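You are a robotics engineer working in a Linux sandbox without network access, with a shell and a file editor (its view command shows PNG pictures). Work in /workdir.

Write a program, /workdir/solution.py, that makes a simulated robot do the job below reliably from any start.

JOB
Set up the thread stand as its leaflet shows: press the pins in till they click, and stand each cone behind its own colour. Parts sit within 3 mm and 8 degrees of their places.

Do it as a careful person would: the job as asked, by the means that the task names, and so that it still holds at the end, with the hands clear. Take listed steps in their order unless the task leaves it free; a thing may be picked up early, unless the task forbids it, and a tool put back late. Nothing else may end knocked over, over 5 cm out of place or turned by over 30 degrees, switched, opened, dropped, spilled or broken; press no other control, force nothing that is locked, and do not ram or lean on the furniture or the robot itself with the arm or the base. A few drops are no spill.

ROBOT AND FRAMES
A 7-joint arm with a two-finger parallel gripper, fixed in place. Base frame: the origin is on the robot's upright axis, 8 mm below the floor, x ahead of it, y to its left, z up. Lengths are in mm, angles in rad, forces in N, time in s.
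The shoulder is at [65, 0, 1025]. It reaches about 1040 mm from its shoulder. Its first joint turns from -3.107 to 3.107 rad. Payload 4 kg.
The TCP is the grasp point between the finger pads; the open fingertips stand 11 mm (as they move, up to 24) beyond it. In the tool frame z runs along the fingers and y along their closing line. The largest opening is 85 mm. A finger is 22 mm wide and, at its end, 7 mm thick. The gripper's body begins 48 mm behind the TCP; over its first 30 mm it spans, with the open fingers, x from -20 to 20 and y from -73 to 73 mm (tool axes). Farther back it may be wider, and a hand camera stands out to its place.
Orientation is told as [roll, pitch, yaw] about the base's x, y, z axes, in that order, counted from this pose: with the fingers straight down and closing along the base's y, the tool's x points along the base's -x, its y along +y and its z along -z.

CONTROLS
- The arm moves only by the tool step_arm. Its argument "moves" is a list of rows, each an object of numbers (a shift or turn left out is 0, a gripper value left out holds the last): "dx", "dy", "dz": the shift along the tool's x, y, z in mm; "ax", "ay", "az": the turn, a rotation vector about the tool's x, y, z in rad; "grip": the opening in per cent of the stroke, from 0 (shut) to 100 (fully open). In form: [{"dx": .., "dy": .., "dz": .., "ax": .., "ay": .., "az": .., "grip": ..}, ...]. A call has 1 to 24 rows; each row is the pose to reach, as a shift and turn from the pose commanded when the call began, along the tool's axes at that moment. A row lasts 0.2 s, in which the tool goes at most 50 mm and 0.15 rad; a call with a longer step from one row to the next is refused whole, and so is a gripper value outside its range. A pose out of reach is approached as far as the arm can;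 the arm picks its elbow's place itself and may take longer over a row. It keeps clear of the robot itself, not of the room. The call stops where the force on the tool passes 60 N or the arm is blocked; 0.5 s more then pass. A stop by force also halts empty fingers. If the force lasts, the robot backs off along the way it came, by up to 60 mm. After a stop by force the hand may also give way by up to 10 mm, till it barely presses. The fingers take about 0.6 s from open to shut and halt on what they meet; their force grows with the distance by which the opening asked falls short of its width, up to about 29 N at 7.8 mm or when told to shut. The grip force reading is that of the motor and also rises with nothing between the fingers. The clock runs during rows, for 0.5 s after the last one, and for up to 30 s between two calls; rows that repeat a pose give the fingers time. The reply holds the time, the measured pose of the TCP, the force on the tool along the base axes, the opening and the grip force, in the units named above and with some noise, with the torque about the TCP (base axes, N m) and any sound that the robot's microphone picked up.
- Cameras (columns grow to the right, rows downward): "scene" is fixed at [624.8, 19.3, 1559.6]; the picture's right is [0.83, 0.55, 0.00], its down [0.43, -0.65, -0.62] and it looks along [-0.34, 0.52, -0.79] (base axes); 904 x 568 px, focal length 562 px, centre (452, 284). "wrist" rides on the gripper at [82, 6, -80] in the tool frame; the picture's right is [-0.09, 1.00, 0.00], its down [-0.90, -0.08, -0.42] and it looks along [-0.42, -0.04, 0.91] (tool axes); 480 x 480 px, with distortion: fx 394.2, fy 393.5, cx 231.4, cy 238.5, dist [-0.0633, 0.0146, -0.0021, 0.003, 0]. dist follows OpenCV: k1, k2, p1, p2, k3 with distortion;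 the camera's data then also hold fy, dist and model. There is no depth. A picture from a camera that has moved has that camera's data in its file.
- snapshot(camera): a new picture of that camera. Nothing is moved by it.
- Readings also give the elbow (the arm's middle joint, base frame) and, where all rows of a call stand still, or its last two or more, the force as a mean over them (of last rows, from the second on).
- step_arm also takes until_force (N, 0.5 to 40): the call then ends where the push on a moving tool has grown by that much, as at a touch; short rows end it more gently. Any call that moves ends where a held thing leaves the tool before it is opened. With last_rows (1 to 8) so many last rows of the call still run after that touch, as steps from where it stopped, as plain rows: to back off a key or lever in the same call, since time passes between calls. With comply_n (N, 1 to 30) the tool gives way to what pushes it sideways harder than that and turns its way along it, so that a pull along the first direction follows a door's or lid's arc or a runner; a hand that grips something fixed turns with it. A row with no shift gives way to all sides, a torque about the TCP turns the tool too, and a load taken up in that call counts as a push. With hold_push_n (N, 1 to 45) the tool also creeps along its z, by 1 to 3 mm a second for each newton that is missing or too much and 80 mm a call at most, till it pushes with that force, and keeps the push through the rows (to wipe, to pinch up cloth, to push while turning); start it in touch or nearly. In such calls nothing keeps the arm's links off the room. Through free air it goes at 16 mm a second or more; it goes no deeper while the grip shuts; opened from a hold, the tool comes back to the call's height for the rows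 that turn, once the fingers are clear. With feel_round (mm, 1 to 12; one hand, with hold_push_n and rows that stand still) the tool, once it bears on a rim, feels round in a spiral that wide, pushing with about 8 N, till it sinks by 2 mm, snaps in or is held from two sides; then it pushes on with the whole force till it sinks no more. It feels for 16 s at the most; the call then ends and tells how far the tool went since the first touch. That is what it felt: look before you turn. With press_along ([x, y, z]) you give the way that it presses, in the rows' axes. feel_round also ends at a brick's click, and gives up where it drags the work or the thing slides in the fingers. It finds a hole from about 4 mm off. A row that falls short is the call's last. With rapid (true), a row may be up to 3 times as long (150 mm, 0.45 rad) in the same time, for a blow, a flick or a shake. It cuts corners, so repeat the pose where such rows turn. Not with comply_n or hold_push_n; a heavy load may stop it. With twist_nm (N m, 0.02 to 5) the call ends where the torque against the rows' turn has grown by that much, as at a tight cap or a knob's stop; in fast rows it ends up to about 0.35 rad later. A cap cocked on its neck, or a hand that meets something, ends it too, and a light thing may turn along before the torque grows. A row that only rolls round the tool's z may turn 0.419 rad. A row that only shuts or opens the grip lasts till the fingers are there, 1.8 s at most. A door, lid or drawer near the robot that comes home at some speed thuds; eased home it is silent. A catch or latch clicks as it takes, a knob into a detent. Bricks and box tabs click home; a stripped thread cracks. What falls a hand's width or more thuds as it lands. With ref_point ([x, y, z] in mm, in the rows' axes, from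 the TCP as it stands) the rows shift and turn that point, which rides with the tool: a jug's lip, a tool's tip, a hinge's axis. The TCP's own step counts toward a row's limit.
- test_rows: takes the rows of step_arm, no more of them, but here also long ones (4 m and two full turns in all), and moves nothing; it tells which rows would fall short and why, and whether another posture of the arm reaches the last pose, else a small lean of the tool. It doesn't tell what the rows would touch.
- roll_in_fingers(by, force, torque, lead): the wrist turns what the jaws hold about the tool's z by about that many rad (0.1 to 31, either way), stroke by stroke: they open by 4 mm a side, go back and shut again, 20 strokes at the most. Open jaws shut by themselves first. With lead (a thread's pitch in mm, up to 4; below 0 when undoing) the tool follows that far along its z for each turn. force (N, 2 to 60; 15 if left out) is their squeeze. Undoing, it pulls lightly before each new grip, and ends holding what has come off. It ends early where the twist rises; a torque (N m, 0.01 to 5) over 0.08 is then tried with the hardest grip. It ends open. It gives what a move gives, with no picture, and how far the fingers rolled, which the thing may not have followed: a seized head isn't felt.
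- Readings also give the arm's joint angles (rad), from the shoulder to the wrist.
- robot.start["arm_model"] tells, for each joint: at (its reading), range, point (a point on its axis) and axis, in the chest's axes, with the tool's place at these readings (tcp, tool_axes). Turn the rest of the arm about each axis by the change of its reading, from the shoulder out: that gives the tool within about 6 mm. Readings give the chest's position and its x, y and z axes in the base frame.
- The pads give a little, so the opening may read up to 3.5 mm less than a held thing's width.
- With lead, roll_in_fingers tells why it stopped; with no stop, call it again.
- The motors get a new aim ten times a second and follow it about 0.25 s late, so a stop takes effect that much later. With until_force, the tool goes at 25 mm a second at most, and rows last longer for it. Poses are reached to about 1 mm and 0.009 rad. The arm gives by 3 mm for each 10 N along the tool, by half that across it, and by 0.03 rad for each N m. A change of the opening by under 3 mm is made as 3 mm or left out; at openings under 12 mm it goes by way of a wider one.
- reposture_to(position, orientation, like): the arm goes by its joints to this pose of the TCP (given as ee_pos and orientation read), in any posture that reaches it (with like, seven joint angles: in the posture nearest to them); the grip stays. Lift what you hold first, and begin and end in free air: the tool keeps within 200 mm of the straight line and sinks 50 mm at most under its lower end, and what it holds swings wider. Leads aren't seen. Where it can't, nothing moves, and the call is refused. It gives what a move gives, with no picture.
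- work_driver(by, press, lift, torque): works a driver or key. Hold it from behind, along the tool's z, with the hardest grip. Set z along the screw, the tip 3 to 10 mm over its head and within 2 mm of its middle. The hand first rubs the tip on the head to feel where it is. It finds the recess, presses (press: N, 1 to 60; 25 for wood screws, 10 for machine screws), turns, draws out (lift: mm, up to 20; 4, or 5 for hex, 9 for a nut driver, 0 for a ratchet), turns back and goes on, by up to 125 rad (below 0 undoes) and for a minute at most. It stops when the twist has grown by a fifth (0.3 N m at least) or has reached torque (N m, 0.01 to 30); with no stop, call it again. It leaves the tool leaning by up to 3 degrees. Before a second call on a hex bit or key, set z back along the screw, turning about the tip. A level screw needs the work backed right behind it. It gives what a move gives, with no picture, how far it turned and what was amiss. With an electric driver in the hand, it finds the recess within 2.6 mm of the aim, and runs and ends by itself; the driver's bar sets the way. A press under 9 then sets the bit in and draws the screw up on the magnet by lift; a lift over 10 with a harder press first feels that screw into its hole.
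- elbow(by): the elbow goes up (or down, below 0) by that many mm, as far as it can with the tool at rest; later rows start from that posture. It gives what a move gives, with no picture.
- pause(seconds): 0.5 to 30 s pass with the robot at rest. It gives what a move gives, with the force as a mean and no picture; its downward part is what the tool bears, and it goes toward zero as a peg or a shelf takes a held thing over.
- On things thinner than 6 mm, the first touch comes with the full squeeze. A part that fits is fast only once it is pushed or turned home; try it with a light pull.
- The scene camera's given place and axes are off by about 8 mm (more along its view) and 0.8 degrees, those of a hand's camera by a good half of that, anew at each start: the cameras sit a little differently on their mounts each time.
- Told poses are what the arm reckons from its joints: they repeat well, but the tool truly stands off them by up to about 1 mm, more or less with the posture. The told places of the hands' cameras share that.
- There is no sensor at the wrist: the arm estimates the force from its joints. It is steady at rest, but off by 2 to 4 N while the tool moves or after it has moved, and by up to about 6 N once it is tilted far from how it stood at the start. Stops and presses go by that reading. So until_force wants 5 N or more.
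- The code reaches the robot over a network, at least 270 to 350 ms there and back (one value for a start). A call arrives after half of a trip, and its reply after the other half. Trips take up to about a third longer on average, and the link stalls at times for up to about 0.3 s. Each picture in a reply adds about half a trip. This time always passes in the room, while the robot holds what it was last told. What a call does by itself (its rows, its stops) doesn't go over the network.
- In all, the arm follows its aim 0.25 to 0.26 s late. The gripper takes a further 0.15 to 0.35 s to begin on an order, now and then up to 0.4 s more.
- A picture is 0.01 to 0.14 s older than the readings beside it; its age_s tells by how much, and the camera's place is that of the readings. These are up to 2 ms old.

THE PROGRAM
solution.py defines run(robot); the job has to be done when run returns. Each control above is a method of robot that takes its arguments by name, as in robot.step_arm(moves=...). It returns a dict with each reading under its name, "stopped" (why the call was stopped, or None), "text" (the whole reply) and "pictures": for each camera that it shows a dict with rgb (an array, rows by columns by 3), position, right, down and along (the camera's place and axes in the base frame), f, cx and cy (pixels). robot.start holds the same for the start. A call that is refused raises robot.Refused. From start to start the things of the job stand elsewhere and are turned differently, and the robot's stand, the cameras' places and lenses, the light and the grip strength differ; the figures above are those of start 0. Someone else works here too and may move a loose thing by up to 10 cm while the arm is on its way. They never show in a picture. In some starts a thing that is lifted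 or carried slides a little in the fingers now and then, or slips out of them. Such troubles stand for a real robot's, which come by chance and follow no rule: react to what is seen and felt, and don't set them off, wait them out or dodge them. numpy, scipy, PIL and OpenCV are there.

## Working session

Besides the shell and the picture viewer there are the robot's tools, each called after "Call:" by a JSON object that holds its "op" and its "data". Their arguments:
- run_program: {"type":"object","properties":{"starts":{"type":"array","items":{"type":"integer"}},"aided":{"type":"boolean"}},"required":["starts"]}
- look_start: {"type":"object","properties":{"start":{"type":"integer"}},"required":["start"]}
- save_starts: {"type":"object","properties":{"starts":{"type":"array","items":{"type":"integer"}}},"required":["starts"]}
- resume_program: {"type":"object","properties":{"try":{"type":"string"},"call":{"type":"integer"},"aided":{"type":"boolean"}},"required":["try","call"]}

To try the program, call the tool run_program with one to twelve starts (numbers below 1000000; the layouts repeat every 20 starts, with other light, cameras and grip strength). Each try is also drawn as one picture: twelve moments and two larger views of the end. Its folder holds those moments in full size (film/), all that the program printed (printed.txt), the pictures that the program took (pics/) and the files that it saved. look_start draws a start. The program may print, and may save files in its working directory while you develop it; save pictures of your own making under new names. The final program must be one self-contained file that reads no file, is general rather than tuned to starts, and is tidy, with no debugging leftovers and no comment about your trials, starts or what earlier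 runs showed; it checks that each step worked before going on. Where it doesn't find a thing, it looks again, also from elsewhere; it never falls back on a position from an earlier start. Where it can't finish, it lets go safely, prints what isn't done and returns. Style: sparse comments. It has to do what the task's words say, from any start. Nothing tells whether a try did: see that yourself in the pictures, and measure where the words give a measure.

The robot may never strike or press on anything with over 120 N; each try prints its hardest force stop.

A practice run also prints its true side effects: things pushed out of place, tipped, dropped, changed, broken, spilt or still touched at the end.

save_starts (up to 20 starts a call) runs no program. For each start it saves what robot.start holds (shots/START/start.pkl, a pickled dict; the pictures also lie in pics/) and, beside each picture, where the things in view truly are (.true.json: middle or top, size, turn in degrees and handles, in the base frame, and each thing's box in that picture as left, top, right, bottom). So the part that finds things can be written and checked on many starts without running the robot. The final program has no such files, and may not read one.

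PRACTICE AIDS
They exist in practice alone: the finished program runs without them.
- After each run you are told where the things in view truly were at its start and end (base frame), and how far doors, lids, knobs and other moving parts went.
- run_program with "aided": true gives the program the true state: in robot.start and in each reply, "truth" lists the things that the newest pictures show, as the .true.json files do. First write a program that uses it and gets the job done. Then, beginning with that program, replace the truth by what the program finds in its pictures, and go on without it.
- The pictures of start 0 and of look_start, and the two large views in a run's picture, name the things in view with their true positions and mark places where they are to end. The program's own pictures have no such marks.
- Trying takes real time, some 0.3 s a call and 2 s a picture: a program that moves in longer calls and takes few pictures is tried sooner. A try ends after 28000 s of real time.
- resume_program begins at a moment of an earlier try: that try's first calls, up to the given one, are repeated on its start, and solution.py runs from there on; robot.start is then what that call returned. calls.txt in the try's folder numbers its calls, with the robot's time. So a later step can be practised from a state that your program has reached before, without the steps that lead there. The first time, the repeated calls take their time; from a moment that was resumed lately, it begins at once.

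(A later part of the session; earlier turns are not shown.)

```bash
    LOG("  HOLD", "SLID" * (h is not self.arm.held), h.p, "->", g.p, "axis", h.R[:, 2], "->", g.R[:, 2], truth_near(self.arm, r))
    return r
Eyes.check_held = check_held
wrap(Job, "install", before=lambda s, p, k: LOG("INSTALL", p.kind, k, "cpu %.0f" % time.process_time()))
wrap(Eyes, "inspect", lambda s, r, f: LOG("  INSPECT", say(f), "=>", say(r[0]), truth_near(s.arm, r[0])))
wrap(Eyes, "enter", lambda s, r, p, v: p in s.bench.parts and LOG("  FOUND", say(p)))
wrap(Eyes, "refresh", lambda s, r, v: LOG("  MISSING", [k for k in KIT if s.bench.missing(k)]))
wrap(Planner, "plan", lambda s, r, p, seat: LOG("  PLAN", "cost %.2f w %.1f/%.1f" % (r[0].cost, r[0].width, r[0].opening), "toolz", r[0].pose[1][:, 2], "uv", s.bench.rack.local(p.middle), r[1] and "REST " + say(r[1])))
_print = print
def print(*a):
    LOG("PRINT", *a)
    if not a[0].startswith("Looking"): _print(*a)
E
cat > dev/drop.py <<'E'
_travel = Arm.travel
_rng = None
def travel(self, goal, opening=None):
    global _rng
    _rng = _rng or np.random.default_rng(int(abs(self.fix[3]) * 1e4) + DROP_SEED)
    h = self.held
    if h and sys._getframe(1).f_code.co_name == "line_up" and norm((goal[0] - self.pose[0])[:2]) > 60:
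        key = h.kind, sum(p.seat is not None for p in self.bench.parts)
        done = self.__dict__.setdefault("dropped", set())
        if key not in done and (done.add(key) or _rng.random() < DROP.get(h.kind, 0)):
            path = self.route(self.pose, goal, self.opening, h)[:22]
            n = int(_rng.integers(1, len(path) - 2))
            p, R = self.pose
            path = path[:n + 2]
            rows = [dict(zip(("dx", "dy", "dz", "ax", "ay", "az"), np.r_[R.T @ (q - p), rotvec(R.T @ Q)].tolist())) for q, Q in path]
            rows[n]["grip"] = (self.opening + 15) / 0.85
            self.reading = self.robot.step_arm(moves=rows); self.pose = path[-1]; self.bench.held = None
            raise Trouble(f"DROPPED {h.kind} at {self.bench.rack.local(h.carried(*self.pose).p)}")
    return _travel(self, goal, opening)
Arm.travel = travel
E
echo 'DROP_SEED = 0; DROP = dict(pin=.3, holder=.35, cone=.35, mast=.6, bar=.6)' > dev/d1.py
./mk.sh dev/log.py dev/log2.py dev/drop.py dev/d1.py
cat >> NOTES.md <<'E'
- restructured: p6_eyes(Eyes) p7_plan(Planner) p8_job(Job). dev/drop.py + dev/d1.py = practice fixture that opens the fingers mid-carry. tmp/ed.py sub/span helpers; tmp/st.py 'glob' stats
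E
cd dev; cat > t9.py <<'E'
from tv import *
def bench(s):
    P,bd,felt=pickle.load(open(f'/workdir/tmp/bench{s}.pkl','rb')); b=Bench(); P=[Part(*p) for p in P]; b.plate,b.rack=P[:2]; b.parts=P[2:]; b.backdrop=bd; b.felt=felt; b.unexplored=0; return b
class Rb: pass
def job(s,b):
    r=Rb(); r.start=pickle.load(open(f'/workdir/shots/{s}/start.pkl','rb')); j=Job(r); j.bench=j.arm.bench=j.eyes.bench=j.planner.bench=b
    j.arm.pose=(b.rack.at([400,0,320]),attitude(0,.3,heading(b.rack.R[:,0])-1.57)); return j
def rebench(run,V):
    O=load(run,'v0[01]*sweep',V.st['fix'])[:7] or load(run,'v0[01]*overview',V.st['fix'])[:7]; b=Bench(); b.plate,b.rack=V.parts[:2]; b.parts=V.parts[2:]; b.felt=felt_colour(O,b); b.backdrop=backdrop(O,b); b.unexplored=0
    for p in b.parts:
        for k in range(len(KIT[p.kind].seats)):
            if norm(b.seat(p.kind,k).p-p.p)<2: p.seat=k
    return b,O
if __name__=='__main__':
 for s in sys.argv[1:]:
    b=bench(s); j=job(s,b); A=j.arm; t=time.time(); o=[]
    for kind,k in j.empty_seats():
        try:
            part=j.choose()[0] if kind!='cone' else min((p for p in b.loose() if p.kind==kind),key=lambda p:norm(p.p-A.shoulder)); seat=b.seat(kind,k)
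            g,rest=j.planner.plan(part,seat)
        except Trouble as e: o.append(str(e)); continue
        r1=A.route(A.pose,backed(g.pose,60),g.opening); held=part.seen_from(*g.pose); b.parts.remove(part); gap=b.gaps([g.pose],g.opening)[0]
        c,p=j.planner.best_put(held,seat,g.width); r2=A.route(raised(g.pose,45),raised(p,KIT[kind].travel+45),g.width,held)
        o.append('%s L%.0f w%.0f g%.0f%s'%(kind[0],np.degrees(np.arctan2(held.R[0,2],-held.R[2,2])),g.width,gap,'' if r1 and r2 and not rest else 'XXX'))
        seat.seat=k; b.parts.append(seat); A.pose=raised(p,75)
    print(s,'%.2f'%b.rack.scale,'|'.join(o),'%.0fs'%(time.time()-t))
 for s,pat in ((4,'v01[678]*'),(7,'v02[345]*')):
    Vs=load(f'015_start{s}',pat); b,O=rebench(f'015_start{s}',Vs[0]); j=job(s,b); t=time.time()
    F=finds('pin',Vs,b,NEAR,True,O); print([(f.middle.round(),round(f.score,2),f.lying) for f in F[:3]],time.time()-t)
    b.parts.append(F[0]); g,rest=j.planner.plan(F[0],b.seat('pin',3)); print(g.cost,g.width,g.pose[1][:,2],rest and rest.p,time.time()-t)
E
OMP_NUM_THREADS=1 python t9.py 3 11 15
```

```text
3 0.98 p L8 w10 g15|p L8 w10 g15|p L8 w10 g16|p L-8 w10 g12|h L-8 w26 g12|h L-8 w26 g22|h L0 w26 g10|h L-22 w27 g8|c L-1 w42 g30|c L14 w42 g30|c L15 w42 g30|c L22 w40 g30|m L0 w12 g30|b L-0 w18 g16 7s
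11 0.94 p L8 w9 g14|p L8 w9 g16|p L8 w9 g15|p L8 w9 g15|h L-8 w26 g17|h L8 w26 g14|h L0 w26 g14|h L31 w26 g16|c L0 w39 g20|c L7 w40 g30|c L8 w40 g17|c L15 w39 g30|m L0 w11 g30|b L8 w17 g13 7s
15 0.93 p L8 w9 g15|p L8 w9 g15|p L8 w9 g15|p L-30 w9 g11|h L0 w26 g18|h L8 w25 g19|h L0 w26 g13|h L20 w25 g12|c L1 w39 g24|c L8 w39 g30|c L8 w39 g30|c L30 w39 g30|m L-0 w11 g30|b L-8 w13 g12 7s
[(array([447., 752., 745.]), np.float64(0.52), np.True_), (array([646., 630., 744.]), np.float64(0.51), np.True_), (array([240., 618., 800.]), np.float64(0.26), np.False_)] 4.536355257034302Traceback (most recent call last):
  File "/workdir/dev/t9.py", line 30, in <module>
    b.parts.append(F[0]); g,rest=j.planner.plan(F[0],b.seat('pin',3)); print(g.cost,g.width,g.pose[1][:,2],rest and rest.p,time.time()-t)
                                 ~~~~~~~~~~~~~~^^^^^^^^^^^^^^^^^^^^^^
  File "/workdir/src/p7_plan.py", line 123, in plan
    raise Trouble(f"the hand cannot get at the {part.kind}")
tv.Trouble: the hand cannot get at the pin
```

```bash
cd /workdir && wc -l src/*.py && cat mk.sh && cat src/p1_geom.py src/p2_vision.py
```

```text
  247 src/p1_geom.py
  182 src/p2_vision.py
   92 src/p3_bench.py
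  233 src/p4_find.py
  214 src/p5_arm.py
  177 src/p6_eyes.py
  123 src/p7_plan.py
  229 src/p8_job.py
 1497 total
#!/bin/sh
# ./mk.sh [extra dev files]
cat /workdir/src/p[1-8]_*.py "$@" > /workdir/solution.py
"""Sets up the thread stand in the leaflet's order: pins, holders, cones, mast, guide bar."""
import contextlib
import copy
import functools
import itertools
from collections import Counter, namedtuple

import cv2
import numpy as np
from scipy import ndimage
from scipy.optimize import least_squares, linear_sum_assignment
from scipy.spatial import KDTree
from scipy.spatial.transform import Rotation

X, Y, Z = np.eye(3)
DOWN = np.diag([-1.0, 1.0, -1.0])

# The kit's proportions, in mm at a pin pitch of 66. Its scale and place are measured.
# Board frame: origin on the felt under the plate, x along the holes, y from dots to socket.
BOARD = (430, 140, 8)
PLATE = (135, 55.5, 18)
HOLES = np.array([[x, -13, 18] for x in (-99, -33, 33, 99)], float)
DOTS = HOLES + [0, -35, 0.4]
SOCKET = np.array([0, 39, 46.0])
RACK = np.array([[190 + 48 * k, 89.2, 0] for k in range(4)])
BLOCK = np.array([395.2, 89.2, 0])

# where it belongs; where it is stored; ways it fits turned about its axis; height at which it is
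# held; how far it slides into its seat; its tilt when it lies flat; least score of a true find
Spec = namedtuple("Spec", "seats stores ways hold travel repose likeness")
KIT = {
    "pin": Spec(HOLES - 12 * Z, RACK, 24, 56, 12, np.pi / 2, 0.33),
    "holder": Spec(HOLES, [], 24, 16, 68, 1.69, 0.38),
    "cone": Spec(HOLES, [], 24, 72, 68, 1.66, 0.38),
    "mast": Spec([SOCKET - 28 * Z], [BLOCK], 4, 140, 28, np.pi / 2, 0.38),
    "bar": Spec([SOCKET + 142 * Z], [], 2, 13.5, 16, 0, 0.45),
}

TABLE = 750
AMPLE, TIGHT = 30.0, 2.5
PAD, PLAY, APPROACH, HOVER = 14, 13, 60, 45


def unit(v):
    return v / np.maximum(np.linalg.norm(v, axis=-1, keepdims=True), 1e-9)


def norm(v):
    return np.linalg.norm(v, axis=-1)


def turn(rotvec):
    return Rotation.from_rotvec(rotvec).as_matrix()


def rotvec(R):
    return Rotation.from_matrix(R).as_rotvec()


def swing(a, b):
    """Rotation vector of the shortest turn from direction a to direction b."""
    w = np.cross(a, b)
    return unit(w) * np.arctan2(norm(w), a @ b)


def heading(v):
    return np.arctan2(v[1], v[0])


def circle(x, y, z, r):
    a = np.linspace(0, 2 * np.pi, int(np.clip(2.2 * r, 20, 36)), endpoint=False)
    return np.c_[x + r * np.cos(a), y + r * np.sin(a), z + 0 * a, -np.sin(a), np.cos(a), 0 * a]


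def line(a, b):
    a, b = np.array(a, float), np.array(b, float)
    n = int(np.clip(1.5 * norm(b - a) ** 0.5, 4, 20))
    return np.c_[a + (b - a) * np.arange(1, n + 1)[:, None] / (n + 1), np.tile(unit(b - a), (n, 1))]


def square(x, y, z, half):
    c = [(x + i * half, y + j * half, z) for i, j in ((1, 1), (-1, 1), (-1, -1), (1, -1))]
    return np.vstack([line(c[k - 1], c[k]) for k in range(4)])


def box_planes(lo, hi):
    return np.c_[np.r_[np.eye(3), -np.eye(3)], np.r_[hi, -lo]]


def hidden(points, eye, solids):
    """Which points lie behind one of the convex solids (rows n, d with n.x <= d)."""
    out = np.zeros(len(points), bool)
    for planes in solids:
        a = points @ planes[:, :3].T - planes[:, 3] + 0.05
        b = planes[:, :3] @ eye - planes[:, 3] + 0.05
        t = a / np.where(a == b, 1e-9, a - b)
        enter = np.where(a > b, t, 0).max(1)
        leave = np.where(a < b, t, 1).min(1)
        out |= np.maximum(enter, 0) < np.minimum(leave, 1)
    return out


class Shape:
    """Frusta (z0, r0, z1, r1) about z, boxes (x0, x1, y0, y1, z0, z1) and marks drawn on them."""

    def __init__(self, rounds=(), boxes=(), marks=(), extras=()):
        self.rounds = rounds
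        self.solids = []
        edges, skin = list(marks), []
        a = np.linspace(0, 2 * np.pi, 24, endpoint=False)
        for z0, r0, z1, r1 in rounds:
            k = (r1 - r0) / (z1 - z0)
            sides = np.c_[np.cos(a), np.sin(a), -0.99 * k + 0 * a, 0.99 * (r0 - k * z0) + 0 * a]
            self.solids.append(np.r_[sides, [[0, 0, 1, z1], [0, 0, -1, -z0]]])
            edges += [circle(0, 0, z0, r0), circle(0, 0, z1, r1)]
            for z in np.linspace(z0, z1, int((z1 - z0) / 12) + 2):
                skin.append(circle(0, 0, z, r0 + k * (z - z0))[::3, :3])
        for box in boxes:
            lo, hi = np.array(box, float).reshape(3, 2).T
            self.solids.append(box_planes(lo, hi))
            for p, q in itertools.combinations(np.array(list(itertools.product(*zip(lo, hi)))), 2):
                if (p != q).sum() == 1:
                    edges.append(line(p, q))
                    skin.append(np.linspace(p, q, int(norm(q - p) / 10) + 2))
        self.edges = np.vstack(edges)
        self.skin = np.unique(np.vstack([*skin, *extras]).round(2), axis=0)
        self.height = self.skin[:, 2].max()

    def outline(self, eye):
        """Points and tangents of the edges that show from the eye."""
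        edges = [self.edges]
        for z0, r0, z1, r1 in self.rounds:
            cosine = (r0 + (r1 - r0) * (eye[2] - z0) / (z1 - z0)) / max(norm(eye[:2]), 1e-6)
            if abs(cosine) < 1 and z1 - z0 > 5:
                for a in heading(eye) + np.arccos(cosine) * np.array([1, -1]):
                    c, s = np.cos(a), np.sin(a)
                    edges.append(line((r0 * c, r0 * s, z0), (r1 * c, r1 * s, z1)))
        edges = np.vstack(edges)
        return edges[~hidden(edges[:, :3], eye, self.solids)]


SHAPES = {
    "plate": Shape(boxes=[(-135, 135, -55.5, 55.5, 17.9, 18), (-11.4, 11.4, 27.6, 50.4, 18, 46)],
                   marks=[circle(*p, 5.4) for p in np.r_[HOLES, DOTS]] + [square(*SOCKET, 6.4)]),
    "rack": Shape(boxes=[(168, 356, 74.2, 104.2, 0, 16), (380.7, 409.7, 74.7, 103.7, 0, 30)],
                  marks=[square(*BLOCK[:2], 30, 6.5)]),
    "pin": Shape(rounds=[(1, 5, 79, 5)], extras=[(0, 0, 0), (0, 0, 80)]),
    "holder": Shape(rounds=[(0, 15, 30, 11.4)], marks=[circle(0, 0, z, 5.4) for z in (0, 30)]),
    "cone": Shape(rounds=[(0, 27.5, 2, 27.5), (2, 26.7, 98.5, 18.5), (98.5, 10.6, 110, 10.2)],
                  marks=[circle(0, 0, 110, 6.9)]),
    "mast": Shape(boxes=[(-5.85, 5.85, -5.85, 5.85, 0, 170), (-3.55, 3.55, -3.55, 3.55, 170, 186)]),
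    "bar": Shape(boxes=[(-108, -9, -7, 7, 0, 14), (9, 108, -7, 7, 0, 14), (-9, 9, -9, 9, 0, 15)],
                 marks=[square(0, 0, z, 4.1) for z in (0, 15)],
                 extras=[(x + dx, 0, 26) for x in HOLES[:, 0] for dx in (-5, 5)]),
}


class Part:
    """A shape at a pose; its origin is the middle of its foot."""

    def __init__(self, kind, scale, p, R=np.eye(3)):
        self.kind, self.shape, self.scale = kind, SHAPES[kind], scale
        self.p, self.R = np.array(p, float), R
        self.score = 0.0
        self.colour = None
        self.seat = None

    def at(self, local):
        return self.p + self.scale * np.asarray(local) @ self.R.T

    def local(self, points):
        return (points - self.p) @ self.R / self.scale

    def posed(self, p, R):
        part = copy.copy(self)
        part.p, part.R = np.array(p, float), R
        return part

    def adopt(self, other):
        self.p, self.R, self.score = other.p, other.R, other.score

    def carried(self, p, R):
        """The part, so far given in the frame (p, R), in that frame's parent."""
        return self.posed(p + R @ self.p, R @ self.R)

    def seen_from(self, p, R):
        return self.posed(R.T @ (self.p - p), R.T @ self.R)

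    def nudged(self, step, pivot):
        Q = turn(step[3:])
        return self.posed(pivot + step[:3] + Q @ (self.p - pivot), Q @ self.R)

    def turned(self, by):
        return self.nudged(np.r_[0, 0, 0, by], self.middle)

    @property
    def middle(self):
        return self.at(Z * self.shape.height / 2)

    @property
    def top(self):
        return self.at(Z * self.shape.height)

    @property
    def skin(self):
        return self.at(self.shape.skin)

    @property
    def tilt(self):
        return np.arccos(np.clip(self.R[2, 2], -1, 1))

    @property
    def lying(self):
        return abs(self.R[2, 2]) < 0.7


def fingertip(opening):
    """How far the fingertips stand beyond the TCP."""
    return np.sqrt(57.5 ** 2 - (opening / 2 - 5.7) ** 2) - 33


def hand_boxes(opening, whole=True):
    """The hand as boxes (centre, axes, half size) in the tool frame; the pads come first."""
    def plain(*box):
        lo, hi = np.array(box, float).reshape(3, 2).T
        return (lo + hi) / 2, np.eye(3), abs(hi - lo) / 2

    def link(a, b, half_x):
        d = unit(b - a)
        return (a + b) / 2, np.array([X, d, np.cross(X, d)]).T, np.array([half_x, norm(b - a) / 2 + 5, 6.5])

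    w, tip = opening / 2, fingertip(opening)
    root, knuckle = np.array([0, 13.2, -77.5]), np.array([0, w + 7.5, tip - 44.5])
    shut = np.arctan2(37, 44) - np.arctan2(*(knuckle - root)[1:])
    drive = np.array([0, 30.6, -83.5])
    chain = np.array([root, knuckle, knuckle + [0, 18, -6.5], drive + turn(X * shut) @ [0, 31.5, -3.8], drive])
    boxes = [plain(-11, 11, s * w, s * (w + 7), tip - 38, tip) for s in (1, -1)]
    for s in (1, -1):
        boxes.append(plain(-8, 8, s * (w + 7), s * (w + 13.5), tip - 45, tip - 6))
        joints = chain * [1, s, 1]
        boxes += [link(joints[k], joints[k + 1], 14 if k else 19.5) for k in range(4)]
    boxes.append(plain(-20, 20, -36, 36, -105, -50))
    if whole:
        boxes += [plain(-39, 39, -25, 25, -340, -100), plain(-25, 25, -43, 43, -340, -76),
                  plain(-58, -30, -21, 21, -124, -84), plain(58, 104, -24, 24, -120, -76),
                  plain(35, 70, -12, 12, -132, -102), plain(35, 88, -48, 48, -172, -141)]
    return boxes


def grain_of(image):
    """Edges as vectors of up to unit length, at twice the angle of their normals."""
    gx, gy = (cv2.Sobel(image, -1, *d, scale=1 / 8) for d in ((1, 0), (0, 1)))
    xx, yy, xy = (gx * gx).mean(2), (gy * gy).mean(2), (gx * gy).mean(2)
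    total = xx + yy + (1.2 + 0.035 * image.mean(2)) ** 2
    return np.stack([(xx - yy) / total, 2 * xy / total], -1)


class View:
    """A picture with its camera; `fix` corrects the camera's told place and axes."""

    def __init__(self, picture, fix=np.zeros(6), mount=None, opening=None):
        self.rgb = picture["rgb"].astype(np.float32)
        self.focal = np.array([picture["f"], picture.get("fy", picture["f"])])
        self.centre = np.array([picture["cx"], picture["cy"]])
        self.dist = np.array(picture.get("dist", np.zeros(5)), float)
        u, _, vt = np.linalg.svd(np.array([picture["right"], picture["down"], picture["along"]]).T)
        self.told = np.array(picture["position"], float), u @ vt
        self.correct(fix)
        self.in_the_way = []
        if mount is not None:
            R = self.told[1] @ mount[1].T
            self.tool = self.told[0] - R @ mount[0], R
            for centre, axes, half in hand_boxes(opening, whole=False):
                self.block(box_planes(-half - 0.3, half + 0.3), self.tool[0] + R @ centre, R @ axes)
        self.smooth = cv2.GaussianBlur(self.rgb, (0, 0), 0.8)
        self.grain = grain_of(self.smooth)

    def block(self, planes, p, R):
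        normals = planes[:, :3] @ R.T
        self.in_the_way.append(np.c_[normals, planes[:, 3] + normals @ p])

    def correct(self, fix):
        p, R = self.told
        self.eye, self.R = p + R @ fix[3:], R @ turn(fix[:3])

    def project(self, points):
        q = (points - self.eye) @ self.R
        depth = np.maximum(q[..., 2], 1.0)
        x, y = q[..., 0] / depth, q[..., 1] / depth
        k1, k2, p1, p2, k3 = self.dist
        r = np.minimum(x * x + y * y, 1.6)
        g = 1 + r * (k1 + r * (k2 + r * k3))
        return self.centre + self.focal * np.stack([x * (g + 2 * p1 * y + 2 * p2 * x) + p2 * r,
                                                    y * (g + 2 * p2 * x + 2 * p1 * y) + p1 * r], -1)

    def onto(self, pixels, z):
        """Where the pixels' rays meet the level z."""
        flat = (np.array(pixels, float).reshape(-1, 1, 2) - self.centre) / self.focal
        flat = cv2.undistortPoints(flat, np.eye(3), self.dist)[:, 0]
        rays = np.c_[flat, np.ones(len(flat))] @ self.R.T
        return self.eye + rays * ((z - self.eye[2]) / rays[:, 2:])

    def framed(self, pixels, margin=3):
        h, w = self.rgb.shape[:2]
        x, y = pixels[..., 0], pixels[..., 1]
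        return (x > margin) & (y > margin) & (x < w - 1 - margin) & (y < h - 1 - margin)

    def shows(self, points, blockers=()):
        ok = self.framed(self.project(points)) & ~hidden(points, self.eye, self.in_the_way)
        for part in blockers:
            ok &= ~hidden(part.local(points), part.local(self.eye), part.shape.solids)
        return ok

    def sample(self, pixels, image=None):
        image = self.rgb if image is None else image
        where = [pixels[..., 1], pixels[..., 0]]
        return np.stack([ndimage.map_coordinates(image[..., k], where, order=1, mode="nearest")
                         for k in range(image.shape[2])], -1)

    def colours(self, points):
        return self.sample(self.project(points), self.smooth)

    def outline(self, part, blockers=()):
        """The part's visible edge points, their pixels and the edges' normals in the picture."""
        eye = part.local(self.eye)
        edges = part.shape.outline(eye)
        end_on = abs((unit(edges[:, :3] - eye) * edges[:, 3:]).sum(1)) > 0.99
        edges = edges[~end_on & self.shows(part.at(edges[:, :3]), blockers)]
        points = part.at(edges[:, :3])
        pixels = self.project(points)
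        along = unit(self.project(points + 0.1 * edges[:, 3:] @ part.R.T) - pixels)
        return points, pixels, np.c_[-along[:, 1], along[:, 0]]

    def support(self, points, normals):
        """How well the picture's edges agree with these, from -1 to 1 for each."""
        pixels = self.project(points)
        inside = self.framed(pixels)
        ij = np.where(inside[..., None], pixels + 0.5, 0).astype(int)
        grain = self.grain[ij[..., 1], ij[..., 0]]
        nx, ny = normals[..., 0], normals[..., 1]
        return inside * (grain[..., 0] * (nx * nx - ny * ny) + grain[..., 1] * 2 * nx * ny)

    def edge_offsets(self, pixels, normals, window):
        """For each pixel: the distance along its normal to the likeliest edge, and a weight."""
        t = np.arange(-window - 2, window + 2.01, 0.5)
        along = np.c_[normals[:, 1], -normals[:, 0]]
        spots = pixels[:, None] + normals[:, None] * t[:, None]
        profile = sum(self.sample(spots + k * along[:, None]) for k in (-1.2, 0, 1.2)) / 3
        slope = ndimage.gaussian_filter1d(profile, 1.3, axis=1, order=1, mode="nearest")
        slope = 2 * np.sqrt((slope ** 2).mean(2))
        strength = slope / (1.2 + 0.035 * profile.mean(2))
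        trust = strength ** 2 / (1 + strength ** 2)
        peak = (slope > np.roll(slope, 1, 1)) & (slope >= np.roll(slope, -1, 1)) & (abs(t) <= window)
        merit = peak * trust * strength ** 0.25 * np.exp(-(t / window) ** 2)
        k, i = np.clip(merit.argmax(1), 1, len(t) - 2), np.arange(len(pixels))
        a, b, c = slope[i, k - 1], slope[i, k], slope[i, k + 1]
        shift = np.clip(0.25 * (c - a) / np.maximum(2 * b - a - c, 1e-6), -0.25, 0.25)
        return t[k] + shift, peak[i, k] * trust[i, k]


def near_sight(part, view, others):
    """The other parts that could hide some of this one."""
    def cone_of(thing):
        ray = thing.middle - view.eye
        return unit(ray), norm(thing.skin[::5] - thing.middle).max() / norm(ray)

    ray, spread = cone_of(part)
    return [o for o in others for r, s in [cone_of(o)] if norm(r - ray) < 1.2 * (s + spread)]


def rate(part, views, steps, pivot, others=(), doubt=10):
    """Edge support of the part after each of the steps (shift, turn about the pivot)."""
    total, count = np.zeros(len(steps)), 0
    turns = turn(steps[:, 3:]) if steps[:, 3:].any() else None
    for view in views:
        points, _, normals = view.outline(part, near_sight(part, view, others))
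        if len(points) < 8:
            continue
        skip = max(1, len(points) // 55)
        points, normals = points[::skip], normals[::skip]
        moved = points if turns is None else pivot + (points - pivot) @ turns.transpose(0, 2, 1)
        total += view.support(moved + steps[:, None, :3], normals).sum(1)
        count += len(points)
    return total / (count + doubt)


def search(part, views, spread, pivot=None, frame=np.eye(3), others=(), count=700, pull=0.02):
    """The best supported pose within +-spread (shifts and turns in the frame's axes)."""
    pivot = part.middle if pivot is None else pivot
    rng = np.random.default_rng(0)
    best = np.zeros((1, 6))
    for width, n in ((1, count), (0.3, count // 2), (0.1, count // 3)):
        tries = best[rng.integers(len(best), size=n)] + width * rng.uniform(-1, 1, (n, 6))
        tries = np.r_[best, tries] * (np.array(spread) > 0)
        steps = ((tries * spread).reshape(-1, 3) @ frame.T).reshape(-1, 6)
        order = np.argsort(pull * (tries ** 2).sum(1) - rate(part, views, steps, pivot, others))
        best = tries[order[:6]]
    return part.nudged(steps[order[0]], pivot)


def fit(part, views, sigma, pivot=None, frame=np.eye(3), others=(), prior=None, windows=(3.5, 2.5, 2, 1.5)):
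    """Pulls the part's outline onto the pictures' edges; sigma is its freedom about the prior."""
    prior = part if prior is None else prior
    anchor = prior.middle if pivot is None else pivot
    hinge = prior.local(anchor)
    stiff = np.kron(np.eye(2), frame.T) / np.maximum(sigma, 1e-4)[:, None]
    blockers = [near_sight(part, view, others) for view in views]
    score = 0.0
    for window in windows:
        pivot = part.at(hinge)
        rows, offsets, trust = [np.zeros((0, 6))], [[]], [[]]
        for view, hiding in zip(views, blockers):
            points, pixels, normals = view.outline(part, hiding)
            if len(points):
                d, w = view.edge_offsets(pixels, normals, window)
                g = np.stack([((view.project(points + 0.1 * e) - pixels) * normals).sum(1) for e in (X, Y, Z)], 1) * 10
                rows.append(np.c_[g, np.cross(points - pivot, g)])
                offsets.append(d)
                trust.append(w)
        J, d, w = np.vstack(rows), np.concatenate(offsets), np.concatenate(trust)
        drift = stiff @ np.r_[pivot - anchor, rotvec(part.R @ prior.R.T)]
        step = np.zeros(6)
        for soft in (window, window / 2, window / 3):
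            k = w / (1 + ((d - J @ step) / soft) ** 2)
            step = np.linalg.solve((J.T * k) @ J + stiff.T @ stiff, J.T @ (k * d) - stiff.T @ drift)
        part = part.nudged(step, pivot)
        score = (w * np.exp(-((d - J @ step) / 0.9) ** 2)).sum() / (len(d) + 10)
    part.score = score
    return part
```

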